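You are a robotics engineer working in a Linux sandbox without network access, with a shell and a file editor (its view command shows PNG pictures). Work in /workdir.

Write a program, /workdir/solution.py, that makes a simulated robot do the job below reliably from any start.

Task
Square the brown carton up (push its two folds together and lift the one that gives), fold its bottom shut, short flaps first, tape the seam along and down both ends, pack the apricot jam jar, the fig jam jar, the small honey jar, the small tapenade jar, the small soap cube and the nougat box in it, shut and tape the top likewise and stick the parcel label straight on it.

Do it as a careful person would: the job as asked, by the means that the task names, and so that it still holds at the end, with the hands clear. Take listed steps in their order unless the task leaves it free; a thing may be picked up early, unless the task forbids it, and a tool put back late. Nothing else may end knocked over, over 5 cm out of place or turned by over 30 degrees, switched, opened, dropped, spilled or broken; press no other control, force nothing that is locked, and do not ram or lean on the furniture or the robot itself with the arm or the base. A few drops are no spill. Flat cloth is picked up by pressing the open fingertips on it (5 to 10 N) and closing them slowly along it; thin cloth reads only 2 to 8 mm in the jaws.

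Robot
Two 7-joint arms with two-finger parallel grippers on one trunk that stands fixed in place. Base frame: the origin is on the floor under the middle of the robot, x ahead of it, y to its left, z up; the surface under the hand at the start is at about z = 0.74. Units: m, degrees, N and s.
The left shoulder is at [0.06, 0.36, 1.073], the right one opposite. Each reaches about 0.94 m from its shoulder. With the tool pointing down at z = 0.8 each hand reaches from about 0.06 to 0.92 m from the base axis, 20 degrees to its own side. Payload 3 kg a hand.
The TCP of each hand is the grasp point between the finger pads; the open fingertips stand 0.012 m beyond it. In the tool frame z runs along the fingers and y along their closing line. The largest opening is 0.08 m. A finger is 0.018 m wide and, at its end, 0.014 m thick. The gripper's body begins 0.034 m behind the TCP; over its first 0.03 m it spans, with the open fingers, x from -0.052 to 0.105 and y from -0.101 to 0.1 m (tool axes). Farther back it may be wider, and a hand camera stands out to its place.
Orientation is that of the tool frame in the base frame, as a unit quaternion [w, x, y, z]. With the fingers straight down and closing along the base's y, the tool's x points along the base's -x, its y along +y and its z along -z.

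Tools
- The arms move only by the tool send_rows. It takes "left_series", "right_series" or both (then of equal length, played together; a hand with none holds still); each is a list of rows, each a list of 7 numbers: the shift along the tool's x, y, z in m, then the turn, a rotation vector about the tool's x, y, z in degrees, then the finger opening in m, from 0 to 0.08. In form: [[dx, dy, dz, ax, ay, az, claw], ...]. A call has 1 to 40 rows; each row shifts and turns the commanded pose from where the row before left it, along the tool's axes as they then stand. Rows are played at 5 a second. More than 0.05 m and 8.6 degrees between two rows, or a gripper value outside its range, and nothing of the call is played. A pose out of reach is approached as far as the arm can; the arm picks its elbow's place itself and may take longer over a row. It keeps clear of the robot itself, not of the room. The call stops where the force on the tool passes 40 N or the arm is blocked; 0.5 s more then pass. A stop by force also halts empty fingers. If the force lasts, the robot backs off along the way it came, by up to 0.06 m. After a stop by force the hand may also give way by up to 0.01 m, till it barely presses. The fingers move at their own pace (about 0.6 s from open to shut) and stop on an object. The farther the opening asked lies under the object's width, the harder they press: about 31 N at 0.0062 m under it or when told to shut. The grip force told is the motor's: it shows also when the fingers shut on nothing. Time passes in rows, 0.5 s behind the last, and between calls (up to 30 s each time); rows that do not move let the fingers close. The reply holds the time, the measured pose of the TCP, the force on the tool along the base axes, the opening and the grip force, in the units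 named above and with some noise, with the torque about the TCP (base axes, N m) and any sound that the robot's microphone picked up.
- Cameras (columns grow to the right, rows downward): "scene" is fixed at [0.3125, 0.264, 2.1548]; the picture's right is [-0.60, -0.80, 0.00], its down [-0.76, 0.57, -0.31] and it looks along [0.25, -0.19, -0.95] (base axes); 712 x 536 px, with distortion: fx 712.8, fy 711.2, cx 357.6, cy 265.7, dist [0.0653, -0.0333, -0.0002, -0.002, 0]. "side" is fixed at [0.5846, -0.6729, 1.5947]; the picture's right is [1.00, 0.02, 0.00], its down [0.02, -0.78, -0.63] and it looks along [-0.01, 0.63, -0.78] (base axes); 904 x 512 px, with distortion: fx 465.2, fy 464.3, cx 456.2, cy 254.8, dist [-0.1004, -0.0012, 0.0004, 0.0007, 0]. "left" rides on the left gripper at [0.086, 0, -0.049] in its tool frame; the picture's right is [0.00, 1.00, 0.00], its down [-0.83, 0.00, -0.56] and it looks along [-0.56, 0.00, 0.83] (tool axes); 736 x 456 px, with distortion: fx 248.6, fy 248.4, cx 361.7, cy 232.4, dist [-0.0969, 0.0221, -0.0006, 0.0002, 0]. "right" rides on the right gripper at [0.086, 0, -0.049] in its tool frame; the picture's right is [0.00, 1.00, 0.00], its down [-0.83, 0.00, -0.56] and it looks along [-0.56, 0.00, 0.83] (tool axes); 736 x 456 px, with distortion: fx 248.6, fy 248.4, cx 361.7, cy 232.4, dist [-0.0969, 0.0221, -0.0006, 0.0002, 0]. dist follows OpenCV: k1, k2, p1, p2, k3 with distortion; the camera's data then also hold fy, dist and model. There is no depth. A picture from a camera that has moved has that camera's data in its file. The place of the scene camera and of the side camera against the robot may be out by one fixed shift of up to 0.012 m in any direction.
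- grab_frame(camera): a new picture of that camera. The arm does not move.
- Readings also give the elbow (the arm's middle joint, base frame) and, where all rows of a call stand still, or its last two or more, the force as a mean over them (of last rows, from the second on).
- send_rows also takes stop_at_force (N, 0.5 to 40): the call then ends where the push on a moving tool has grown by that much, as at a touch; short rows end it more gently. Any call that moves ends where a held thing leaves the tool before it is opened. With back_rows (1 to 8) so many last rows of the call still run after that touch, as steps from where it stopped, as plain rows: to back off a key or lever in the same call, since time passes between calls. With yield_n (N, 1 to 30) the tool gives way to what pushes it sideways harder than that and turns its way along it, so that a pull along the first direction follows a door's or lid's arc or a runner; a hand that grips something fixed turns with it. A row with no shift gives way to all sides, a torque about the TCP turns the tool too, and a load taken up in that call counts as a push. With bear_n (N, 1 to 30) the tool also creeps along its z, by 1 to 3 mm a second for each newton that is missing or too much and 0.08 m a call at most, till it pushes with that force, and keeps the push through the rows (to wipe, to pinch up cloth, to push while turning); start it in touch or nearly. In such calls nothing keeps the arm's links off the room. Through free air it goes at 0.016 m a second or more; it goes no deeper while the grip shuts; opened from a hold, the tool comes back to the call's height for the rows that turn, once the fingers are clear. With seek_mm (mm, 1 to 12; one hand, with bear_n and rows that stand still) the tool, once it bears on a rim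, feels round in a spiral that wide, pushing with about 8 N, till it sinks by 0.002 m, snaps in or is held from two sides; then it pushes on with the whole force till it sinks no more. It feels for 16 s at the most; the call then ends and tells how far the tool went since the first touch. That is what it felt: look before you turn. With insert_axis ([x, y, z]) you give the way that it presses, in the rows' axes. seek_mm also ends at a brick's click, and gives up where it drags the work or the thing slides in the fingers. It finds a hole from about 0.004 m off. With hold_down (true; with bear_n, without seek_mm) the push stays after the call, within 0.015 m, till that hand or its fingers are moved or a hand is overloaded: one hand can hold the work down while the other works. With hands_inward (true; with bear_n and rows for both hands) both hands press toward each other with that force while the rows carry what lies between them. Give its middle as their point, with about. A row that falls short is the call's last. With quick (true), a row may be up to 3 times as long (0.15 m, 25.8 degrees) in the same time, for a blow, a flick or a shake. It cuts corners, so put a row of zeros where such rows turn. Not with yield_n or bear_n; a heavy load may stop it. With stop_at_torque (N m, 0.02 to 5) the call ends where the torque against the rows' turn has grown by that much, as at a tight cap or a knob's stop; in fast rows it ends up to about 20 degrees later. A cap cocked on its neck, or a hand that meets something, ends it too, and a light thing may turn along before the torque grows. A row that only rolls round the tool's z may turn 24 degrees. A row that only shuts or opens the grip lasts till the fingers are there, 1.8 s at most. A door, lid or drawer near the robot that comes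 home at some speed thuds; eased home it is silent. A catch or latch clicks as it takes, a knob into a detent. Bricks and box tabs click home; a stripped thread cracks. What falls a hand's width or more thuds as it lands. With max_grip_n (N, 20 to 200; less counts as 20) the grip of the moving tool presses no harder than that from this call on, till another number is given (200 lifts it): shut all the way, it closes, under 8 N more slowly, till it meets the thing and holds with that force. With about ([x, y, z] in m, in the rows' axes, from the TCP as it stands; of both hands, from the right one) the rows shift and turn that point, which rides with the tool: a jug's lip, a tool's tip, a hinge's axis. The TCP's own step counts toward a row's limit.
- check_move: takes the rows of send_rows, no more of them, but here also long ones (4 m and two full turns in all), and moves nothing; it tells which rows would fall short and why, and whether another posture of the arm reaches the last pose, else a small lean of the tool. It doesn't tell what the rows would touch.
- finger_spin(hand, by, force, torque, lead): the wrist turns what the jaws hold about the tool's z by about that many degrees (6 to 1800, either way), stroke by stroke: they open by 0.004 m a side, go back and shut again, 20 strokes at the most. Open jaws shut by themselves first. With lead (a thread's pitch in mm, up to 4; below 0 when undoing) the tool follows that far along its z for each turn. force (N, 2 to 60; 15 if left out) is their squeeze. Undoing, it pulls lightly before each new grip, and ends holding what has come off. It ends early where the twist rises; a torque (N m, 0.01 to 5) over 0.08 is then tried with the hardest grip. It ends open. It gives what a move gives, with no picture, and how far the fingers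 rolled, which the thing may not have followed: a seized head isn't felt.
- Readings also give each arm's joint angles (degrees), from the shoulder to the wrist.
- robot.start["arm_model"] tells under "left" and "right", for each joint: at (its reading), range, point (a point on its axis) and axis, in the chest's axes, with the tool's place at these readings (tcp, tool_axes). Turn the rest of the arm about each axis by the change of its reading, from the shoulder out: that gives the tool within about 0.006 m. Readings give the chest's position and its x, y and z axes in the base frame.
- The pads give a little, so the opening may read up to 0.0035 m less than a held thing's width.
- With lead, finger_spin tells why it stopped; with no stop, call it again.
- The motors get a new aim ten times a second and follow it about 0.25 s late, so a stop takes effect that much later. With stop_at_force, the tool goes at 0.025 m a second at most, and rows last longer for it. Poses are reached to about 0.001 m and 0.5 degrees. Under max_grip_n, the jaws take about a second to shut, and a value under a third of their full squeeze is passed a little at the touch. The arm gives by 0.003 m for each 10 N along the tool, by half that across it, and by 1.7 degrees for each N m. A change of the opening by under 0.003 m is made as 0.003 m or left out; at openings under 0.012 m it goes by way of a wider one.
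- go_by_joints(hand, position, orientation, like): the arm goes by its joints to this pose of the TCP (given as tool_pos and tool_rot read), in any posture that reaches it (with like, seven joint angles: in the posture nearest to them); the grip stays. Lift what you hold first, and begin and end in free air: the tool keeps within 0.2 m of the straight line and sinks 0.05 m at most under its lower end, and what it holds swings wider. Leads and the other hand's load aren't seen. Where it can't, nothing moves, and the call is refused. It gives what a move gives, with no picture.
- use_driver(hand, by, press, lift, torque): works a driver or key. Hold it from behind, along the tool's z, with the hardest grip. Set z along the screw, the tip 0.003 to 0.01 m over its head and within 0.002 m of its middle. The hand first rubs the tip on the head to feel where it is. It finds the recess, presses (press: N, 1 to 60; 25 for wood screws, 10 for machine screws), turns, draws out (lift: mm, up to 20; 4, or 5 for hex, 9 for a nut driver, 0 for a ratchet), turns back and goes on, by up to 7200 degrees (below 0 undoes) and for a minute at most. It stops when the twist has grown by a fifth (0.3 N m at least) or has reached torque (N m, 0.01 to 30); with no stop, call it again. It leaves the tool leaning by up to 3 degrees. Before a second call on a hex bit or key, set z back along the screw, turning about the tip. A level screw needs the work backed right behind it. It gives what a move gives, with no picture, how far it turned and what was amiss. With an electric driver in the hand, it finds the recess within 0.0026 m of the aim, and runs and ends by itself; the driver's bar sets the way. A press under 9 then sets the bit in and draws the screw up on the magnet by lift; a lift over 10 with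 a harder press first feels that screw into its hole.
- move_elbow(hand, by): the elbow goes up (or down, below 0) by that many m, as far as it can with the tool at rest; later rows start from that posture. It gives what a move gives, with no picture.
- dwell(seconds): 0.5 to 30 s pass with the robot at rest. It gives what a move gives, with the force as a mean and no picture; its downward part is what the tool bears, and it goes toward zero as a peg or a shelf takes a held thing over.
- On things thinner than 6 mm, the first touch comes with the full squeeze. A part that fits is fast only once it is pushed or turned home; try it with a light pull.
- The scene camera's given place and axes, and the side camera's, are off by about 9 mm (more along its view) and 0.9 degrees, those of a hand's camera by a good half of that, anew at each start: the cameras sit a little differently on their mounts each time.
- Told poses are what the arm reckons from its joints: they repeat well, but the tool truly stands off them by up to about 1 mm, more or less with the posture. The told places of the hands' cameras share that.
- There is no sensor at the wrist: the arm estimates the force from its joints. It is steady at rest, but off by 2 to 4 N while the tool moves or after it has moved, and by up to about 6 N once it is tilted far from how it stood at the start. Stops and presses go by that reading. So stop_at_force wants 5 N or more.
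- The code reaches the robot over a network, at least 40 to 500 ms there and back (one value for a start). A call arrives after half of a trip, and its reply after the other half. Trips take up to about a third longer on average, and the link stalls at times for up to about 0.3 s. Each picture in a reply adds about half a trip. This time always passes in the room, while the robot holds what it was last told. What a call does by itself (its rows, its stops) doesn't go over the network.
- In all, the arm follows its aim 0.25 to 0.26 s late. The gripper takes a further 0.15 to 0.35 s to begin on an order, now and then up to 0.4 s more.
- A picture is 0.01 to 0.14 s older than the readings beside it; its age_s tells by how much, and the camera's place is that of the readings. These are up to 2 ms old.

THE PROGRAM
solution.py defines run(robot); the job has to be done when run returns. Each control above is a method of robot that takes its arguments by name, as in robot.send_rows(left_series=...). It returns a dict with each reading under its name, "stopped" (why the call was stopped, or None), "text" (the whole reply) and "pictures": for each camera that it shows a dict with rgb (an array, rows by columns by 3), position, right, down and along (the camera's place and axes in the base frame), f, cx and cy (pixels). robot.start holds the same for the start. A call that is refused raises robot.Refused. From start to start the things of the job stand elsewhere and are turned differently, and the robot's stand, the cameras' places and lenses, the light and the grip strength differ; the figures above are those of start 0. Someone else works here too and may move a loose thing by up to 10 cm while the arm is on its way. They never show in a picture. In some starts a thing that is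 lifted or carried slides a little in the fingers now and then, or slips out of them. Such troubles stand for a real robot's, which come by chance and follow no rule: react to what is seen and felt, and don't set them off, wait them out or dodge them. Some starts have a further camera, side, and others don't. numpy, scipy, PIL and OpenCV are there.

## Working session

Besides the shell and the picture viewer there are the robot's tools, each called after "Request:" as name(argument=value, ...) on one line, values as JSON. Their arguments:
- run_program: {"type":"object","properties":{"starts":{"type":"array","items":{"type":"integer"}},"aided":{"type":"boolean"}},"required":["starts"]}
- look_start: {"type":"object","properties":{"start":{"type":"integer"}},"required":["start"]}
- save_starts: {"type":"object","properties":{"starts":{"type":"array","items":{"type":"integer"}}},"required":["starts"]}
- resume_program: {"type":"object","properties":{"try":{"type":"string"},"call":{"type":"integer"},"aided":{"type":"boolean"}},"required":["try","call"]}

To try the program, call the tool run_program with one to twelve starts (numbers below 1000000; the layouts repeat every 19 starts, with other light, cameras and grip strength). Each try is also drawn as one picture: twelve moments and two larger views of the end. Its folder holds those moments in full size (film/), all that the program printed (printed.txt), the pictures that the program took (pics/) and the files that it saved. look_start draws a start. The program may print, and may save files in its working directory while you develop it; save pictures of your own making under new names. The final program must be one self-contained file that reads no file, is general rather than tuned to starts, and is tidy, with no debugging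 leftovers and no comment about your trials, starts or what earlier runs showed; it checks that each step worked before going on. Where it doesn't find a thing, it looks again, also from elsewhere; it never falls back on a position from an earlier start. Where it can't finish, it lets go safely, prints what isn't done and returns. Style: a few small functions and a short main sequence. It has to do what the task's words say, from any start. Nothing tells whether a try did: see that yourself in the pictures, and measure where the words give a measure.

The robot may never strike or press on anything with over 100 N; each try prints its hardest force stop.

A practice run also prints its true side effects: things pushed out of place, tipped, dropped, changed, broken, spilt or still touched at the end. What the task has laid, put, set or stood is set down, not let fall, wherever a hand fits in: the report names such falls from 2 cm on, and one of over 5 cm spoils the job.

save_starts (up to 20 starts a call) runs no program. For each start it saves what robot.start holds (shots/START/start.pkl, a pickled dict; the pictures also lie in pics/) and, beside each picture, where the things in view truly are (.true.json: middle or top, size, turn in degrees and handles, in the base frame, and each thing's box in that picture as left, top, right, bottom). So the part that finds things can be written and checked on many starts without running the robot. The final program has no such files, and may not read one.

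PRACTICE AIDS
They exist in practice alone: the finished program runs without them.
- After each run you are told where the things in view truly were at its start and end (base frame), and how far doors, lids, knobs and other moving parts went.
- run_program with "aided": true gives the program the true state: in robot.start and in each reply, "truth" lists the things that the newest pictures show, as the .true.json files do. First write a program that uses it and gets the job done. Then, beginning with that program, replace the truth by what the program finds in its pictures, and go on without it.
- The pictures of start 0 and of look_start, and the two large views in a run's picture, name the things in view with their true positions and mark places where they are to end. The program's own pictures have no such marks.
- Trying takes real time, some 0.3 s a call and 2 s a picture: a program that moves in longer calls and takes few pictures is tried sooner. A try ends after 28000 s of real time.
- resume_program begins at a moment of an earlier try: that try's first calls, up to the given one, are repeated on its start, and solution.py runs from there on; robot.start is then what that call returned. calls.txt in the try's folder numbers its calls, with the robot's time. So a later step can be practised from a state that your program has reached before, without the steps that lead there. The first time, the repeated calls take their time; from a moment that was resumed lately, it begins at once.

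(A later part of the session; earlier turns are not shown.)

```bash
cd /workdir && ls && cat src/a_core.py
```

```text
B
L
__pycache__
base.py
chk.py
crop.py
e.py
err.pkl
fake.py
gt.py
kin.py
lay.py
leaf.pkl
lib.py
mont.py
off.py
old
ortho.py
pics
runs
shots
solution.py
sq.py
src
src_056
start0
t.py
t1.py
t2.py
t_box.py
t_box2.py
t_cal.py
t_cal2.py
t_col.py
t_conf.py
t_flat.py
t_leaf.py
t_o.py
t_th.py
tabs.py
v
vd.py
"""Erect a carton, tape its bottom, pack six goods, tape its top and label it."""
from collections import namedtuple
from contextlib import suppress
from itertools import combinations, product

import cv2
import numpy as np
from scipy.optimize import least_squares
from scipy.spatial.transform import Rotation

X, Y, Z = np.eye(3)
HANDS = ('left', 'right')
SIDES = {'left': Y, 'right': -Y}
TABLE = 0.74


class Failed(Exception):
    """A move or a step did not work."""


# ---------------------------------------------------------------- geometry

def vec(*values):
    return np.array(values, float)


def unit(v):
    return np.asarray(v, float) / np.linalg.norm(v)


def sin(degrees):
    return np.sin(np.radians(degrees))


def cos(degrees):
    return np.cos(np.radians(degrees))


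def arc(first, last, step=15.0):
    return np.linspace(first, last, int(np.ceil(np.abs(last - first).max() / step)) + 1)


def turn(axis, degrees):
    return Rotation.from_rotvec(unit(axis) * np.radians(degrees)).as_matrix()


def frame(z, x):
    return np.column_stack([x, np.cross(z, x), z])


def down(yaw=0.0):
    """Fingers straight down; at yaw 0 the camera is on the robot's side."""
    return turn(Z, yaw) @ frame(-Z, -X)


def lean(side, degrees, camera=1):
    """Hand leaning toward `side`, its camera on the upper (1) or lower (-1) side."""
    return frame(-side * sin(degrees) - Z * cos(degrees),
                 camera * (Z * sin(degrees) - side * cos(degrees)))


def touch(point, normal, rot, claw, gap=0.0):
    """Hand pose whose fingertips stand `gap` off the plane through `point`."""
    reach = abs(rot[:, 0] @ normal) * 0.009 + abs(rot[:, 1] @ normal) * (claw / 2 + 0.014)
    return point + (gap + reach) * normal - 0.012 * rot[:, 2], rot, claw


# ---------------------------------------------------------------- motion

class Arms:
    """Moves both hands through waypoints (position, rotation, opening); None keeps a value."""

    def __init__(self, robot):
        self.robot, self.reading = robot, robot.start
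        self.aim = {h: self.pose(h) for h in HANDS}
        self.claw = {h: min(0.08, max(0.0, self.width(h))) for h in HANDS}
        self.errors, self.views = {h: np.zeros(6) for h in HANDS}, {}

    def call(self, control, **arguments):
        try:
            self.reading, self.views = getattr(self.robot, control)(**arguments), {}
        except self.robot.Refused as refusal:
            self.aim = {h: self.pose(h) for h in HANDS}
            raise Failed(refusal) from None
        return self.reading

    def pose(self, hand):
        w, x, y, z = self.reading[hand + '_tool_rot']
        return vec(*self.reading[hand + '_tool_pos']), Rotation.from_quat([x, y, z, w]).as_matrix()

    def width(self, hand):
        return self.reading[hand + '_width']

    def rows(self, paths, step, twist):
        rows = {h: [] for h in paths}
        for k in range(max(map(len, paths.values()))):
            legs, count = {}, 1
            for hand, path in paths.items():
                old = (*self.aim[hand], self.claw[hand])
                asked = (*(path[k] if k < len(path) else ()), None, None, None)
                pos, rot, claw = (o if a is None else a for o, a in zip(old, asked))
                spin = Rotation.from_matrix(old[1].T @ rot).as_rotvec()
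                legs[hand] = old[1], pos - old[0], spin, claw
                size = max(np.linalg.norm(pos - old[0]) / step, np.degrees(np.linalg.norm(spin)) / twist)
                count = max(count, int(np.ceil(size - 1e-6)))
                self.aim[hand], self.claw[hand] = (pos, rot), claw
            for hand, (rot, shift, spin, claw) in legs.items():
                for i in range(count):
                    axes = rot @ Rotation.from_rotvec(spin * i / count).as_matrix()
                    rows[hand].append(np.r_[axes.T @ shift / count, np.degrees(spin) / count, claw].tolist())
        return rows

    def move(self, paths, step=0.04, twist=8.0, **options):
        """Plays the paths; returns True where a stop that was asked for ended them."""
        paths = {h: p if isinstance(p, list) else [p] for h, p in paths.items()}
        rows = self.rows(paths, step, twist)
        for first in range(0, len(rows[next(iter(rows))]), 40):
            series = {h + '_series': r[first:first + 40] for h, r in rows.items()}
            stopped = self.call('send_rows', **series, **options)['stopped']
            if stopped or 'out of reach' in self.reading['text']:
                self.aim.update({h: self.pose(h) for h in paths})
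                if stopped and 'stop_at_force' in options and 'left the tool' not in stopped:
                    return True
                raise Failed(stopped or 'a pose was out of reach')
        return False

    def follow(self, steps, step=0.04, twist=8.0):
        self.move({h: [poses[h] for poses in steps] for h in HANDS}, step, twist)

    def go(self, hand, pos=None, rot=None, claw=None, **options):
        return self.move({hand: (pos, rot, claw)}, **options)

    def shift(self, hand, by, **options):
        return self.go(hand, self.aim[hand][0] + by, **options)

    def grip(self, hand, claw):
        self.move({hand: [(None, None, claw), (), (), ()]})
        return self.width(hand)

    def park(self, spots):
        """Brings the hands up to the spots, fingers down and open, and the arms into their usual posture."""
        paths = {}
        for hand, spot in spots.items():
            pos, rot = self.aim[hand]
            paths[hand] = [(vec(*pos[:2], max(pos[2], min(pos[2] + 0.06, spot[2]))),)]
            if rot[0, 0] > 0.5:
                paths[hand].append((spot, lean(SIDES[hand], 0, -1)))
            paths[hand].append((spot, down(), 0.08))
        self.move(paths)
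        for hand in spots:
            self.posture(hand, (15, -15, 0, 135, 0, 60, 15))

    def posture(self, hand, joints, pos=None, rot=None):
        """Brings the arm into the posture nearest to these joint angles, with the hand where it is or at a new pose."""
        if pos is not None:
            self.aim[hand] = pos, rot
        elif np.abs(vec(*self.reading[hand + '_joint angles']) - joints).max() < 50:
            return
        pos, rot = self.aim[hand]
        self.call('go_by_joints', hand=hand, position=pos.tolist(), like=list(joints),
                  orientation=np.roll(Rotation.from_matrix(rot).as_quat(), 1).tolist())

    def home(self, *hands):
        self.park({h: vec(0.45, 0, 1.08) + 0.28 * SIDES[h] for h in hands or HANDS})

    def let_go(self, *hands):
        """Sets down what the hands hold, opens them and lifts them clear."""
        for hand in hands or HANDS:
            self.aim[hand] = self.pose(hand)
            if self.reading[hand + '_grasp_force'] > 5 and self.width(hand) > 0.001:
                with suppress(Failed):
                    self.go(hand, vec(*self.aim[hand][0][:2], TABLE + 0.02), stop_at_force=8)
            with suppress(Failed):
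                self.grip(hand, min(0.08, self.width(hand) + 0.02))
                self.shift(hand, 0.09 * Z - 0.04 * self.aim[hand][1][:, 2], step=0.02)

    def view(self, hand):
        if hand not in self.views:
            self.views[hand] = View(self.robot.grab_frame(camera=hand)['pictures'][hand], self.errors[hand])
        return self.views[hand]
```

```bash
cd /workdir && cat src/b_eye.py
```

```text
# ---------------------------------------------------------------- cameras

# logarithms of red over green, green over blue, and green
COLOURS = {'white': (0.05, 0.04, 5.2), 'black': (0.1, 0.03, 3.6), 'steel': (0.08, 0.05, 4.9), 'slate': (-0.02, -0.06, 4.0),
           'green': (-0.5, 0.38, 4.5), 'olive': (0.03, 0.58, 4.65), 'purple': (0.44, -0.4, 3.9),
           'orange': (0.58, 1.0, 4.45), 'yellow': (0.25, 1.0, 4.85)}


class View:
    """A picture with its camera, whose place on its mount is put right by `error` (shift, turn)."""

    def __init__(self, picture, error=np.zeros(6)):
        told = Rotation.from_matrix(np.column_stack([picture[k] for k in ('right', 'down', 'along')]))
        self.place = picture['position'] + told.apply(error[:3])
        self.axes = (told * Rotation.from_rotvec(error[3:])).as_matrix()
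        self.focus = vec(picture['f'], picture.get('fy', picture['f']))
        self.centre, self.dist = vec(picture['cx'], picture['cy']), vec(*picture.get('dist', [0] * 5))
        self.picture, self.rgb, self.maps = picture, np.asarray(picture['rgb'], np.uint8), {}

    def pixels(self, points):
        local = (points - self.place) @ self.axes
        depth = np.maximum(local[..., 2], 1e-3)
        x, y = local[..., 0] / depth, local[..., 1] / depth
        k1, k2, p1, p2, k3 = self.dist
        r2 = np.minimum(x * x + y * y, 5)
        scale = 1 + r2 * (k1 + r2 * (k2 + r2 * k3)) + 2 * (p1 * y + p2 * x)
        return (np.stack([x * scale + p2 * r2, y * scale + p1 * r2], -1) * self.focus + self.centre).astype(np.float32)

    def on_table(self, pixels):
        plain = (np.reshape(pixels, (-1, 1, 2)).astype(float) - self.centre) / self.focus
        plain = cv2.undistortPointsIter(plain, np.eye(3), self.dist, None, None, (3, 20, 1e-9))[:, 0]
        rays = np.c_[plain, np.ones(len(plain))] @ self.axes.T
        return self.place + rays * (TABLE - self.place[2]) / rays[:, 2:]

    def feature(self, kind):
        """Per pixel: its likeness to a colour, or for 'edge' the clearness of an edge as a vector at twice its angle."""
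        red, green, blue = cv2.split(np.log(cv2.GaussianBlur(self.rgb.astype(np.float32), (0, 0), 0.7) + 12))
        if kind in COLOURS:
            tones = np.dstack([red - green, np.minimum(green - blue, 1), green])
            return np.exp(-(((tones - COLOURS[kind]) / (0.2, 0.3, 0.9)) ** 2).sum(2)).astype(np.float32)
        gy, gx = np.gradient(np.dstack([0.3 * red + 0.5 * green + 0.2 * blue, 2 * (red - green), green - blue]), axis=(0, 1))
        strength = (gx * gx + gy * gy).sum(2, keepdims=True)
        return np.dstack([(gx * gx - gy * gy).sum(2), (2 * gx * gy).sum(2)]) / (strength + 0.001)

    def read(self, kind, pixels, blur=1):
        if (kind, blur) not in self.maps:
            self.maps[kind, blur] = cv2.GaussianBlur(self.feature(kind), (0, 0), blur)
        return cv2.remap(self.maps[kind, blur], pixels, None, cv2.INTER_LINEAR)


def table_features(view):
    """Features of the picture as seen from straight above: their places, pixels and marks."""
    steps = np.arange(-0.32, 0.32, 0.001)
    grid = np.stack(np.broadcast_arrays(0.64 + steps[:, None], 0.28 * np.sign(view.place[1]) + steps, TABLE), -1)
    plan = cv2.remap(np.ascontiguousarray(view.rgb[..., 1]), view.pixels(grid), None, cv2.INTER_LINEAR)
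    points, marks = cv2.SIFT_create(3000, contrastThreshold=0.008, enable_precise_upscale=True).detectAndCompute(plan, None)
    places = grid[0, 0] + 0.001 * np.array([(p.pt[1], p.pt[0], 0) for p in points])
    return places, view.pixels(places), marks


def mount_error(pictures):
    """The shift and turn of a hand's camera that make its pictures agree with each other."""
    pairs = []
    for (i, a), (j, b) in combinations(enumerate(table_features(View(p)) for p in pictures), 2):
        near = (np.abs(a[0][:, None, :2] - b[0][:, :2]).max(2) < 0.05).astype(np.uint8)
        same = [m[0] for m in cv2.BFMatcher().knnMatch(a[2], b[2], 2, near)
                if len(m) == 2 and m[0].distance < 0.7 * m[1].distance]
        if same:
            pairs.append((i, j, a[1][[m.queryIdx for m in same]], b[1][[m.trainIdx for m in same]]))

    def misses(error, flatness):
        views, out = [View(p, error) for p in pictures], [0.1 * error]
        for i, j, a, b in pairs:
            a, b, base = views[i].on_table(a), views[j].on_table(b), views[i].place - views[j].place
            way = base - (a - views[i].place) * base[2] / (TABLE - views[i].place[2])
            way /= np.linalg.norm(way, axis=1, keepdims=True)       # a feature above the table misses only this way
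            out += [np.cross(a - b, way)[:, 2], flatness * ((a - b) * way).sum(1)]
        return np.concatenate(out)

    error = np.zeros(6)
    for scale, flatness in ((0.003, 0), (0.001, 0), (0.0006, 0.5)):
        error = least_squares(misses, error, loss='arctan', f_scale=scale, args=(flatness,)).x
    return error


# ---------------------------------------------------------------- fitting shapes to pictures

# short strokes along a thing's edges, points of known colour, panels (corner, side, side) that may hide strokes
Shape = namedtuple('Shape', 'lines spots panels', defaults=({}, ()))


def placed(points, poses):
    """The points of a shape at each of the poses (x, y, yaw)."""
    x, y, yaw = np.reshape(poses, (-1, 3)).T[..., None]
    u, v, z = np.reshape(points, (-1, 3)).T
    return np.stack(np.broadcast_arrays(x + u * cos(yaw) - v * sin(yaw), y + u * sin(yaw) + v * cos(yaw), z), -1)


def strokes(*lines):
    """Cuts lines, each given by its corners, into short strokes."""
    out = []
    for corners in lines:
        for a, b in zip(corners, corners[1:]):
            points = np.linspace(a, b, int(np.linalg.norm(b - a) / 0.008) + 2)
            out.append(np.stack([points[:-1], points[1:]], 1))
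    return np.vstack(out)


def ring(x, y, z, radius, first=0, last=360):
    return np.array([(x + radius * cos(a), y + radius * sin(a), z) for a in arc(first, last)])


def oblong(half_x, half_y, z):
    return np.array([(u * half_x, v * half_y, z) for u, v in ((1, 1), (-1, 1), (-1, -1), (1, -1), (1, 1))])


def of_panels(panels):
    return Shape(strokes(*([o, o + a, o + a + b, o + b, o] for o, a, b in panels)), panels=panels)


def in_sight(shape, pose, view):
    """The strokes that none of the shape's panels hides."""
    eye = turn(Z, -pose[2]) @ (view.place - vec(*pose[:2], 0))
    middles, seen = shape.lines.mean(1), np.ones(len(shape.lines), bool)
    for origin, a, b in shape.panels:
        local = np.linalg.inv(np.column_stack([a, b, unit(np.cross(a, b))]))
        near, far = local @ (eye - origin), (middles - origin) @ local.T
        hit = near + (far - near) * near[2] / (near[2] - far[:, 2:] + 1e-9)
        seen &= (far[:, 2] * np.sign(near[2]) > -0.004) | (np.abs(hit[:, :2] - 0.5).max(1) > 0.5)
    return shape.lines[seen]


def clarity(view, lines, poses, blur):
    """How well the picture's edges follow each of the strokes at each of the poses, from -1 to 1."""
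    ends = view.pixels(placed(lines, poses))
    u, v = np.moveaxis(ends[:, 1::2] - ends[:, ::2], -1, 0)
    edge = view.read('edge', (ends[:, 1::2] + ends[:, ::2]) / 2, blur)
    return (edge[..., 0] * (v * v - u * u) - edge[..., 1] * 2 * u * v) / (u * u + v * v + 1e-6)


def fit(views, shape, guess, spans):
    """The pose within `spans` of the guess at which the shape matches the views best, and how well it does."""
    sights = [(view, in_sight(shape, guess, view)) for view in views]

    def merit(poses, blur, skip=1):
        out = []
        for part in np.array_split(poses, len(poses) // 1000 + 1):
            edges = np.hstack([clarity(view, lines[::skip], part, blur) for view, lines in sights]).mean(1)
            colours = [np.mean([view.read(colour, view.pixels(placed(points, part)), blur).mean(1) for view in views], 0)
                       for colour, points in shape.spots.items()]
            out.append(np.prod([np.maximum(edges, 0), *colours], 0) ** (1 / (1 + len(colours))))
        return np.concatenate(out)

    pitch = vec(0.007, 0.007, 0.8 / np.abs(shape.lines[..., :2]).max() ** 0.9)
    poses = guess + np.array(list(product(*(p * np.arange(-(s // p), s // p + 1) for s, p in zip(spans, pitch)))))
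    poses = poses[np.argsort(-merit(poses, 4, sum(len(lines) for _, lines in sights) // 120 + 1))[:60]]
    steps = np.array(list(product((0, -1, 1), repeat=3))) * pitch * np.sign(spans)
    for blur, size in ((2.5, 0.5), (1.5, 0.3), (1, 0.15), (1, 0.1), (1, 0.05), (1, 0.03)):
        around = poses[:, None] + size * steps
        merits = merit(around.reshape(-1, 3), blur).reshape(len(poses), -1)
        order = np.argsort(-merits.max(1))[:len(poses) // 3 + 1]
        poses = around[order, merits[order].argmax(1)]
    return poses[0], merits.max()


# ---------------------------------------------------------------- the shapes of the things

FLAP = 0.07
HALF_LONG, HALF_WIDE = 0.1015, 0.0715      # centre to the middle of a wall
ON_FLAPS, ON_BOTTOM = 0.1665, 0.098        # height of the shut upper face
TRAY, FEEDER = TABLE + 0.005, TABLE + 0.0755

Good = namedtuple('Good', 'name colour width height grip slot')
GOODS = [Good('apricot jam jar', 'orange', 0.041, 0.058, 0.017, (1, -1)),
         Good('fig jam jar', 'purple', 0.041, 0.058, 0.017, (1, 1)),
         Good('small honey jar', 'yellow', 0.041, 0.058, 0.017, (-1, -1)),
         Good('small tapenade jar', 'black', 0.041, 0.058, 0.017, (-1, 1)),
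         Good('small soap cube', 'olive', 0.046, 0.045, 0.014, (0, -1)),
         Good('nougat box', 'white', 0.05, 0.04, 0.012, (0, 1))]


def flat_shape():
    """The upper layer of the flat carton: a short and a long wall with their flaps."""
    panels = []
    for first, width, hinge, z in ((-0.17, 0.14, 0.0445, 0.0085), (-0.03, 0.2, 0.0475, 0.0105)):
        panels.append((vec(first, -hinge, TABLE + z), width * X, 2 * hinge * Y))
        panels += [(vec(first + 0.003, s * hinge, TABLE + z), (width - 0.006) * X, s * FLAP * Y) for s in (-1, 1)]
    return of_panels(panels)


def lying_shape(half_y, half_z, ends):
    """The carton lying open toward the robot, with flaps standing out from these ends."""
    corners, panels = oblong(half_y, half_z, 0)[:, [2, 0, 1]] + (TABLE + half_z) * Z, []
    for a, b in zip(corners, corners[1:]):
        slot = 0.005 * unit(b - a)
        panels.append((a - 0.047 * X, b - a, 0.094 * X))
        panels += [(a + slot + 0.047 * end * X, b - a - 2 * slot, FLAP * end * X) for end in ends]
    return of_panels(panels)


def box_shape(height, angles):
    """The standing carton with its upper flaps (near, far, left, right) at these angles: 0 is upright, 90 shut."""
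    corners = oblong(HALF_LONG + 0.001, HALF_WIDE + 0.001, TABLE + 0.001)
    panels = [(a, b - a, (height - 0.003) * Z) for a, b in zip(corners, corners[1:])]
    for side, angle in zip((-X, X, Y, -Y), angles):
        reach, half, sunk = (HALF_LONG, 0.067, 0.0045) if side[0] else (HALF_WIDE, 0.097, 0.0015)
        edge = half * np.cross(Z, side)
        panels.append((reach * side + (TABLE + height - sunk) * Z - edge, 2 * edge, FLAP * (Z * cos(angle) - side * sin(angle))))
    return of_panels(panels)


def gun_shape(face):
    """The tape gun with its roll up (1) or its steel plate up (-1)."""
    top, mirror = TABLE + 0.058, vec(1, face, 1)
    handle = [np.linspace((-0.15, y, TABLE + 0.038), (-0.045, y, TABLE + 0.038), 12) for y in (-0.027, -0.016, -0.005)]
    if face > 0:
        lines = [ring(0.035, 0.009, top - 0.003, r) for r in (0.0365, 0.054)]
        spots = {'green': np.vstack([handle[1], ring(0.035, 0.009, top, 0.028)]), 'orange': ring(0.035, 0.009, top, 0.046)}
    else:
        plate = [(-0.038, 0.022), (-0.037, -0.032), (0.099, -0.045), (0.14, -0.055), (0.145, -0.046), (0.063, 0.0255)]
        lines = [np.c_[plate + plate[:1], [top] * 7], ring(0.035, 0.009, top - 0.005, 0.054, 20, 160)]
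        spots = {'green': handle[1], 'orange': ring(0.035, 0.009, top - 0.005, 0.046, 40, 140),
                 'steel': ring(0.02, -0.007, top, 0.018)}
    return Shape(strokes(*lines, *handle[::2]) * mirror, {colour: points * mirror for colour, points in spots.items()})


def good_shape(good, floor):
    top, half = floor + good.height, good.width / 2
    if good.slot[0]:
        return Shape(strokes(ring(0, 0, top, half), ring(0, 0, top, 0.016)),
                     {good.colour: ring(0, 0, top, 0.0185), 'white': ring(0, 0, top, 0.012)})
    return Shape(strokes(oblong(half, half, top)), {good.colour: strokes(oblong(half - 0.006, half - 0.006, top))[:, 0]})


def label_shape(z, ground=None):
    spots = {'white': strokes(oblong(0.053, 0.034, z))[:, 0]}
    if ground:
        spots[ground] = np.array([(x, y, z) for x in (-0.02, 0, 0.02, 0.04) for y in (-0.048, 0.048)])
    return Shape(strokes(oblong(0.057, 0.038, z)), spots)
```

```bash
cd /workdir && cat src/c_box.py
```

```text
# ---------------------------------------------------------------- squaring and turning the carton

class Box(namedtuple('Box', 'x y yaw height', defaults=(0.0,))):
    """Where the carton is; when it stands, `along` is the direction of its seam."""

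    @property
    def along(self):
        return turn(Z, self.yaw) @ X

    @property
    def across(self):
        return turn(Z, self.yaw) @ Y

    def at(self, along=0.0, across=0.0, up=0.0):
        return vec(self.x, self.y, TABLE + self.height + up) + along * self.along + across * self.across

    def hinge(self, side):
        if abs(side @ self.along) > 0.5:
            return self.at(up=-0.0045) + HALF_LONG * side
        return self.at(up=-0.0015) + HALF_WIDE * side


def raised(poses, by):
    return {h: (p[0] + by * Z, *p[1:]) for h, p in poses.items()}


def free_place(wanted, half, yaw, things, xs):
    """The place near `wanted`, at one of the xs, where an oblong keeps clear of the things (x, y, radius)."""
    def merit(place):
        beyond = np.abs((things[:, :2] - place) @ turn(Z, yaw)[:2, :2]) - half
        room = np.linalg.norm(np.maximum(beyond, 0), axis=1) + np.minimum(beyond.max(1), 0) - things[:, 2]
        return min(room.min(), 0.02) - 0.05 * np.linalg.norm(place - wanted)
    return max((vec(x, y) for x in xs for y in wanted[1] + np.arange(-0.12, 0.121, 0.005)), key=merit)


def drag_flat(arms, flat, place):
    """Presses on the middle of the flat carton and draws it to `place`."""
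    hand, middle = 'left' if flat.y > 0 else 'right', flat.at(up=0.0155)
    arms.home()
    arms.move({hand: [(middle + 0.1 * Z,), (middle + 0.013 * Z,)]})
    arms.move({hand: [(middle,), (vec(*place, middle[2]),)]}, 0.01)
    arms.shift(hand, 0.1 * Z)
    return Box(*place, flat.yaw)


def at_folds(x, y, yaw, squeeze, angle=2, leans=(12, 12), press=0.0):
    """Both hands at the folds of the carton, which lies flat around (x, y) and is opened by `angle`."""
    u = turn(Z, yaw) @ X
    fixed = vec(x, y, TABLE + 0.006) - (0.17 - squeeze) * u
    gives = (vec(x, y, TABLE + 0.0078 + 0.14 * sin(angle) - press)
             + (0.03 + 0.14 * cos(angle) + 0.003 * sin(angle) - squeeze) * u)
    left, right = lean(-u, -leans[0], -1), lean(u, -leans[1], -1)
    return {'left': (fixed + left @ vec(0.009, 0, -0.0075), left, 0.05),
            'right': (gives + right @ vec(0.009, 0, -0.001), right, 0.05)}


def slide_flat(arms, flat, place):
    """Takes the flat carton by its folds and slides it to `place`, its folds left and right."""
    arms.follow([raised(at_folds(*flat[:3], -0.012), 0.1)])
    arms.follow([at_folds(*flat[:3], -0.012)], 0.02)
    arms.follow([at_folds(*flat[:3], 0.002)], 0.005)
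    arms.follow([at_folds(*pose, 0.002) for pose in np.linspace(flat[:3], (*place, -90), 7)], 0.015, 4)


def open_tube(arms, x, y):
    """Pushes the folds together, lifts the one that gives and bends the tube past square."""
    def opened(angle, shift=0.105, squeeze=0.003, left=-15):
        back = max(0.0, 0.0273 - 0.0655 / np.tan(np.radians(angle)))       # the wall meets the left hand's body
        press = np.interp(angle, (50, 85, 100, 150), (0, 0.008, 0.008, 0.003))
        leans = left, np.interp(angle, (30, 45, 85), (12, 25, 40))
        poses = at_folds(x, y - shift, -90, squeeze, angle, leans, press)
        poses['left'] = (poses['left'][0] + back * Y + 0.0055 * (left < 0) * Z, *poses['left'][1:])
        return poses

    arms.follow([at_folds(x, y, -90, 0.003), raised(at_folds(x, y, -90, 0.003), 0.02)]
                + [raised(at_folds(x, y, -90, s, leans=(-2, -2)), 0.02) for s in (0.003, 0.009)], 0.003, 4)
    arms.follow([opened(20, 0, 0.006, 10), opened(30, 0, 0.004, 10), opened(38, 0, 0.004, 10)], 0.007)
    arms.follow([opened(38, 0.05, 0.004, 8), opened(45, 0.105, 0.004, 0)], 0.012)
    arms.follow([opened(55, squeeze=0.004)], 0.004)
    arms.follow([opened(a) for a in (65, 75, 85, 93, 100)], 0.008)
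    arms.move({'left': [(arms.aim['left'][0] + by,) for by in (vec(0, 0.01, 0.03), vec(0, 0.14, 0.2))]})
    arms.move({'right': [opened(a, squeeze=0.002)['right'] for a in arc(107, 137, 6)]}, 0.012)
    arms.call('dwell', seconds=8)                   # the creases take a while to set
    arms.move({'right': [opened(a, squeeze=0)['right'] for a in arc(130, 80, 10)]}, 0.012)
    arms.shift('right', vec(0, -0.02, 0.08), step=0.02)
    return Box(x, y - 0.02, 0)


def pinch_card(arms):
    if not 0.0005 < arms.grip('right', 0.0) < 0.008:
        raise Failed('the fingers did not find the flap')


def stand_up(arms, lying, end):
    """Pinches the upper flap of the lying carton and stands it as `end`, with that flap on top."""
    reach = HALF_WIDE if end.yaw else HALF_LONG
    grasp, target = lying.at(-0.092, 0, 2 * reach + 0.002), end.at(up=0.0435) + reach * X
    level, halfway, upright = (turn(Y, a) @ frame(X, -Y) for a in (0, 45, 90))
    arms.home('left')
    arms.move({'right': [(grasp - 0.03 * X + 0.12 * Z, upright, 0.05), (grasp - 0.06 * X + 0.08 * Z, halfway),
                         (grasp - 0.05 * lying.along, turn(Z, lying.yaw) @ level)]})
    arms.go('right', grasp, step=0.015)
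    pinch_card(arms)
    arms.move({'right': [(vec(*grasp[:2], 1.0),), (vec(*(grasp + target)[:2] / 2, 1.03), halfway),
                         (vec(*target[:2], 1.0), upright), (target + 0.02 * Z,)]}, 0.025, 6)
    arms.go('right', target, step=0.006)
    arms.grip('right', 0.03)
    arms.shift('right', 0.08 * Z)
    return end


def swing_round(arms, box, end):
    """Pinches the far long flap and turns the standing carton till it stands as `end`."""
    grasp, target = (b.hinge(-b.across) + (FLAP - 0.025) * Z for b in (box, end))
    arms.home('left')
    arms.move({'right': [(grasp + 0.08 * Z, down(box.yaw), 0.04), (grasp,)]}, 0.03)
    pinch_card(arms)
    arms.move({'right': [(grasp + 0.01 * Z,), (target + 0.01 * Z, down(end.yaw)), (target,)]}, 0.01, 6)
    arms.grip('right', 0.03)
    arms.shift('right', 0.08 * Z)
    return end


def tip_over(arms, box, place):
    """Takes the carton between both hands and stands it on an end at `place`, open toward the robot."""
    def poses(corner, roll, gap, yaw=0.0):
        rot = turn(Z, yaw) @ turn(Y, roll - 50)
        return {h: (corner + rot @ (s * (0.0835 + gap) - 0.024 * Z), rot @ lean(s, 8, -1), 0.024)
                for h, s in SIDES.items()}

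    start, end = box.at(-0.103), vec(place[0] + 0.05, place[1], TABLE + 0.206)
    arms.follow([poses(start + 0.12 * Z, 50, 0.08, box.yaw), poses(start + 0.06 * Z, 0, 0.06, box.yaw)])
    for hand in HANDS:
        arms.posture(hand, (7, 16, 36, 137, -107, 41, 46))
    arms.follow([poses(start + 0.02 * Z, 0, 0.02, box.yaw), poses(start, 0, 0.012, box.yaw)])
    arms.follow([poses(start, 0, -0.004, box.yaw)], 0.004)
    arms.follow([poses(start + (end - start) * r / 90 * (X + Y) + (0.206 * sin(r) + ON_FLAPS * (cos(r) - 1) + 0.02) * Z,
                       r, -0.004, box.yaw * (1 - r / 90)) for r in arc(0, 90)], 0.02, 5)
    arms.follow([poses(end, 90, -0.004), poses(end, 90, 0.015)], 0.005)
    arms.follow([poses(end + 0.1 * Z - 0.04 * X, 50, 0.06)])
    return Box(*place, 0)


# ---------------------------------------------------------------- flaps

def on_flap(box, side, angle, rot, claw, face=1, gap=0.0):
    """Pose that touches a flap's outer (1) or inner (-1) face. Angle 0 is upright, 90 shut."""
    radius = np.interp(angle, (30, 70), (0.054, 0.04))
    tilt = np.degrees(np.arctan2(rot[:, 2] @ side, -rot[2, 2]))
    edge = box.hinge(side) + FLAP * (Z * cos(angle) - side * sin(angle))
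    angle = max(angle, tilt) if face > 0 else min(angle, tilt)      # else its edge meets the finger's side
    outward, normal = Z * cos(angle) - side * sin(angle), face * (side * cos(angle) + Z * sin(angle))
    return touch(edge - (FLAP - radius) * outward, normal, rot, claw, gap + 0.0015)


def bend_pair(arms, box, left, first, last, leans, camera=-1):
    """Bends two opposite flaps, the left hand's toward `left`, to an angle and eases them back to rest.

    `leans` holds how far each hand leans outward at a flap that is spread and at one that is upright.
    """
    first, last = np.broadcast_to(first, 2), np.broadcast_to(last, 2)
    face = np.sign(last[0] - first[0])

    def poses(angles, gap=0.0):
        return {h: on_flap(box, s, a, lean(s, np.interp(a, (-50, 0), tilts), camera), 0.06, face, gap)
                for h, s, a, tilts in zip(HANDS, (left, -left), angles, leans)}
    arms.follow([raised(poses(first, 0.015), 0.07), poses(first, 0.015)])
    arms.follow([poses(a) for a in arc(first, last)], 0.01)
    arms.follow([poses(a) for a in arc(last, last - 60 * face)] + [raised(poses(last - 60 * face, 0.01), 0.08)], 0.02)
    return box


def bend_long(arms, box, first, last, leans):
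    return bend_pair(arms, box, box.across, first, last, [leans] * 2)


def bend_short(arms, box, first, last):
    """Bends the short flaps from the sides or, where the seam points ahead, from the near and the far end."""
    if box.yaw > 45:
        return bend_pair(arms, box, box.along, first, last, [(75, 75)] * 2, 1)
    arms.move({'left': (box.at(-0.15, 0.15, 0.17), down(0)), 'right': (box.at(0.1, -0.15, 0.17), down(90))})
    return bend_pair(arms, box, -box.along, first, last, [(10, 28), (0, 14)])


def on_seam(box, up, swing=45, lift=0):
    """Left hand with one finger on the left flap; swung round that finger, the other one comes onto the right flap."""
    side, fingers = turn(Z, swing) @ box.across, turn(Z, swing) @ box.along
    return touch(box.at(-0.008, 0.029, up) - 0.037 * fingers, Z, turn(side, lift) @ lean(side, 30, -1), 0.06)


def fold_long_flaps(arms, box):
    """Holds the short flaps down and folds the long ones over them; the left hand keeps them shut."""
    holder = lean(box.across, 20)

    def hold(up):
        return touch(box.at(across=0.0085, up=up), Z, holder, 0.08)

    def right(angle, gap=0.0):
        pos, rot, claw = on_flap(box, -box.across, angle, lean(-box.across, 70), 0.02, gap=gap)
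        return pos + 0.03 * box.along, rot, claw

    def left(angle, gap=0.0):
        pos, rot, claw = on_flap(box, box.across, angle, lean(box.across, 30, -1), 0.06, gap=gap)
        return pos - 0.045 * box.along, rot, claw

    arms.move({'left': [(box.at(0, 0.1, 0.17), down(), 0.08), hold(0.1)],
               'right': [(box.at(0.03, -0.17, 0.12), down()), right(-30, 0.015)]})
    arms.move({'left': [hold(0.05), hold(-0.0045)]}, 0.008)
    arms.move({'right': [right(a) for a in arc(-30, 60)]}, 0.008)
    arms.shift('left', -0.11 * holder[:, 2], step=0.02)
    arms.move({'left': [(box.at(-0.04, 0.16, 0.15), down()), (box.at(-0.04, 0.15, 0.13), left(0)[1]), left(-30, 0.015)]})
    arms.move({'left': [left(a) for a in arc(-30, 60)]}, 0.008)
    arms.follow([{'left': left(a), 'right': right(a)} for a in (75, 90)], 0.006)
    arms.move({'left': [on_seam(box, -0.001, swing, 5) for swing in arc(0, 45)] + [on_seam(box, -0.0045)]}, 0.008, 6)
    arms.move({'right': [right(80), (box.at(0.03, -0.15, 0.12),)]}, 0.025)


def leave_seam(arms, box):
    arms.move({'left': [(box.at(0, 0.1, 0.06),), (box.at(-0.05, 0.22, 0.2), lean(Y, 0, -1))]})


# ---------------------------------------------------------------- tape

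ROLLER = vec(-0.188, -0.034, 0.0)       # the gun's roller, seen from the hand that holds it
TAB = 0.052                             # how far the roller runs down the end walls


def on_handle(gun, face=1):
    return placed((-0.046 if face > 0 else -0.054, -0.016 * face, TABLE + 0.029), gun)[0, 0], down(gun[2])


def grip_gun(arms, gun, face=1):
    """Takes the handle as deep as the hand gets down; returns by how much that falls short."""
    grasp, rot = on_handle(gun, face)
    arms.move({'right': [(grasp + 0.15 * Z, rot, 0.055), (grasp + 0.045 * Z,)]})
    arms.go('right', grasp, step=0.005, stop_at_force=10)
    short = arms.aim['right'][0][2] - grasp[2]
    if short > 0.001:
        arms.shift('right', 0.003 * Z)
    if short > 0.016 or abs(arms.grip('right', 0.0) - 0.022) > 0.003:
        raise Failed('the fingers did not find the handle of the tape gun')
    return short


def release_gun(arms):
    arms.grip('right', 0.05)
    arms.shift('right', 0.15 * Z)


def gun_pose(box, along, up, tilt, across=0.0):
    """Hand pose that puts the roller's axle there; `tilt` swings the handle toward the robot."""
    rot = turn(box.across, -tilt) @ frame(box.across, Z)
    return box.at(along, across, up) - rot @ ROLLER, rot


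def gun_rising(box, gun):
    """Hand poses that bring the gun upright beside the carton while its nose stays just over the table."""
    grasp, rot = on_handle(gun)
    spin = Rotation.from_matrix(gun_pose(box, 0, 0, -10)[1] @ rot.T).as_rotvec()
    noses = np.linspace(grasp + rot @ ROLLER + 0.035 * Z, (0.66, min(gun[1], box.y - 0.19), TABLE + 0.07), 7)
    rots = Rotation.from_rotvec(np.linspace(0 * spin, spin, 7)).as_matrix() @ rot
    return [(nose - r @ ROLLER, r) for nose, r in zip(noses, rots)]


def roll(arms, box, points, step=0.008, twist=4.0):
    """Leads the roller through the points; returns how far it is then held back (along, up), 0.45 mm a newton."""
    arms.move({'right': [gun_pose(box, *p) for p in points]}, step, twist)
    (pos, rot), (aim, aim_rot) = arms.pose('right'), arms.aim['right']
    lag = pos - aim + (rot - aim_rot) @ ROLLER
    return vec(lag @ box.along, lag[2], 0)


def press_roller(arms, box, point, way, give, free):
    """Moves the roller from `point` along `way`, and no farther, till the card holds it back by `give`."""
    width, gone, length = arms.width('right'), 0.0, np.linalg.norm(way)
    while True:
        held = (roll(arms, box, [point + gone * unit(way)], 0.004) - free) @ unit(give)
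        miss, prised = np.linalg.norm(give) - held, arms.width('right') > width + 0.0004
        if miss < 0.0004 or prised or gone >= length and held > 0.0007:
            return point + gone * unit(way)
        if gone >= length:
            raise Failed('the tape gun finds no card to press on')
        gone = min(length, gone + max(0.8 * miss, 0.001))


def run_tape(arms, box):
    """Rolls tape up the far wall, along the seam and down the near wall while the left hand holds the flaps."""
    end, flank = HALF_LONG + 0.0015, lean(box.across, 45, -1)
    roll(arms, box, [(end + 0.03, -TAB, -10, -0.125), (end + 0.028, -TAB, -10)], 0.02)
    free = roll(arms, box, [(end + 0.022, -TAB, -10)])
    far = press_roller(arms, box, vec(end + 0.012, -TAB, -10), -0.013 * X, vec(0.0062, 0, 0), free)[0] - 0.001
    roll(arms, box, [(far, -0.002, -10)])
    roll(arms, box, [(far - 0.004 + 0.012 * cos(a), 0.014 * sin(a), -10) for a in (30, 60, 90)], 0.004)
    up = press_roller(arms, box, vec(far - 0.014, 0.011, -10), -0.01 * Y, vec(0, 0.0028, 0), free)[1]
    roll(arms, box, [(end - 0.04, up, -5), (0.036, up, -5)])
    arms.move({'left': [on_seam(box, 0.004)] + [touch(box.at(-0.02, 0.05, z), Z, flank, 0.08) for z in (0.004, -0.004)]}, 0.01, 6)
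    roll(arms, box, [(-0.017, up, 0), (-0.047, up, 20), (-0.072, up - 0.001, 40), (0.008 - end, up - 0.001, 55)])
    roll(arms, box, [(-end - 0.004, up + 0.003, 62), (-end - 0.017, 0.012, 70), (-end - 0.026, -0.006, 78)], 0.004)
    free = roll(arms, box, [(-end - 0.021, -0.006, 78)], 0.004)
    near = press_roller(arms, box, vec(-end - 0.014, -0.006, 78), 0.009 * X, vec(-0.0028, -0.0022, 0), free)[0] + 0.001
    roll(arms, box, [(near, -TAB, 78)], 0.005)
    roll(arms, box, [(near, -TAB, 55), (near - 0.001, -TAB, 46), (near - 0.001, -TAB, 36)], twist=3)     # the blade cuts
    roll(arms, box, [(near - 0.035, -TAB, 36), (near - 0.035, -TAB + 0.01, 30, -0.13)], 0.02)


# ---------------------------------------------------------------- packing

def over_good(good, at, floor, up=0.0):
    end, row = good.slot
    yaw = 0 if end else (at[2] + 135) % 90 - 45
    rot = turn(Z, yaw) @ lean(Y, -10 if row > 0 else 0, -1)     # leaning lifts the camera clear of the left flap
    return vec(*at[:2], floor + good.height - good.grip + 0.012 + up), rot, 0.066


def take_good(arms, good, at, floor):
    """Looks at the thing once more from just above it, and takes it."""
    arms.move({'left': [over_good(good, at, floor, 0.13), over_good(good, at, floor, 0.07)]})
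    at, merit = fit([arms.view('left')], good_shape(good, floor), at, (0.015, 0.015, 0 if good.slot[0] else 10))
    if merit < CLEAR:
        raise Failed(f'the {good.name} is no longer there')
    arms.move({'left': over_good(good, at, floor, 0.03)})
    blocked = arms.move({'left': over_good(good, at, floor)}, 0.005, stop_at_force=10)
    if blocked or abs(arms.grip('left', 0.02) - good.width) > 0.008:
        raise Failed(f'the fingers did not find the {good.name}')


def put_good(arms, box, good):
    """Stands the held thing in its slot."""
    end, row = good.slot
    tilt = turn(Z, box.yaw) @ turn(Y, -15 * end)    # keeps the outer finger off the end wall
    base = box.at(0.066 * end, 0.003 + 0.033 * row, 0.008 + 0.007 * abs(end) - box.height)
    held, rot, _ = over_good(good, (0, 0, 0), 0)
    target = base + held[2] * tilt[:, 2]
    if not end:                                     # the hand is as long as the carton and stays above it
        target[2] = box.at(up=-0.033 + 0.003 * (row > 0))[2]
    arms.move({'left': [(vec(*arms.aim['left'][0][:2], 0.94),), (vec(*target[:2], 0.94), tilt @ rot), (target + 0.04 * Z,)]}, 0.025)
    arms.go('left', target, step=0.008)
    arms.grip('left', arms.width('left') + 0.008)
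    arms.move({'left': [(target + 0.02 * tilt[:, 2],), (vec(*target[:2], 0.93),)]}, 0.02)


# ---------------------------------------------------------------- label

Pinch = namedtuple('Pinch', 'roll skew at_feeder at_carton')     # how the hand holds the label; the arm's postures
PINCHES = (Pinch(1, 35, (10, 18, -5, 140, -110, 50, 45), (45, 27, 9, 120, -70, 68, 25)),
           Pinch(-1, 8, (-25, 16, 3, 138, 115, 38, -55), (20, 20, 18, 130, -120, 25, -125)))
LABEL_AT = (-0.008, 0.028)


def on_label(pinch, bend, ahead, pitch, claw=0.0):
    """Hand pose, one finger above the other, that holds the label's end just behind the point where it bends."""
    way = ahead * cos(pitch) - Z * sin(pitch)
    rot = frame(way, pinch.roll * np.cross(ahead, Z)) @ turn(Y, pinch.skew)
    return bend - 0.022 * way - 0.012 * rot[:, 2], rot, claw


def take_label(arms, label):
    """Pinches the end that overhangs the feeder and peels the label off."""
    ahead = turn(Z, label[2]) @ X
    pinch = PINCHES[int(label[2] - np.degrees(np.arctan2(label[1] + 0.36, label[0] - 0.06)) > 12)]
    bend = vec(*label[:2], FEEDER + 0.002) - 0.019 * ahead
    arms.move({'right': on_label(pinch, bend - 0.02 * ahead + 0.2 * Z, ahead, 90, 0.06)})
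    arms.posture('right', pinch.at_feeder, *on_label(pinch, bend + 0.15 * Z, ahead, 35)[:2])
    arms.move({'right': on_label(pinch, bend - 0.04 * ahead + 0.028 * Z, ahead, 35, 0.06)})
    arms.move({'right': on_label(pinch, bend, ahead, 35, 0.06)}, 0.01)
    arms.grip('right', 0.0)
    grasp = arms.aim['right'][0]
    arms.move({'right': [(grasp + up * Z + on * ahead,) for up, on in ((0.05, 0.018), (0.13, 0.025), (0.2, 0))]}, 0.008)
    snap('label_held', 'right')  #D
    return pinch


def lay_label(arms, box, pinch):
    """Sets the free end down, holds it there with the left hand and draws the finger out from under the other end."""
    def hold(along, up, claw=0.0):
        return on_label(pinch, box.at(LABEL_AT[0] + along, LABEL_AT[1], up), box.along, 40, claw)

    def press(along, up, tilt=0):
        return touch(box.at(LABEL_AT[0] + along, LABEL_AT[1], up), Z, lean(box.along, tilt, -1), 0.03)

    arms.posture('right', pinch.at_carton, *hold(0, 0.18)[:2])
    arms.move({'right': hold(0, 0.09)}, 0.02)
    snap('label_over', 'right', 'left')  #D
    arms.move({'right': [hold(-0.001, 0.049), hold(-0.011, 0.035), hold(-0.016, 0.02), hold(-0.018, 0.008)]}, 0.005)
    snap('label_down', 'right', 'left')  #D
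    arms.move({'left': [(box.at(0.05, 0.2, 0.17), lean(Y, 0, -1), 0.03), (box.at(0.1, 0.12, 0.14), lean(box.along, 20, -1)),
                        press(0.075, 0.06, 32), press(0.042, 0.012, 32)]})
    arms.move({'left': [press(0.042, -0.005, 32), ()]}, 0.005)
    snap('label_pressed', 'right', 'left')  #D
    arms.grip('right', 0.014)
    arms.move({'right': [hold(-0.045, 0.008, 0.014), hold(-0.07, 0.015, 0.014)]}, 0.005)
    snap('label_out', 'right', 'left')  #D
    arms.move({'right': [hold(-0.08, 0.12, 0.014), (box.at(-0.1, -0.2, 0.2),)]})
    dabs = [press(along, up) for along in (0.012, -0.012, -0.032, -0.046) for up in (0.012, -0.005, -0.005, 0.012)]
    arms.move({'left': [press(0.042, 0.015, 32), press(0.012, 0.02)] + dabs}, 0.007)
```

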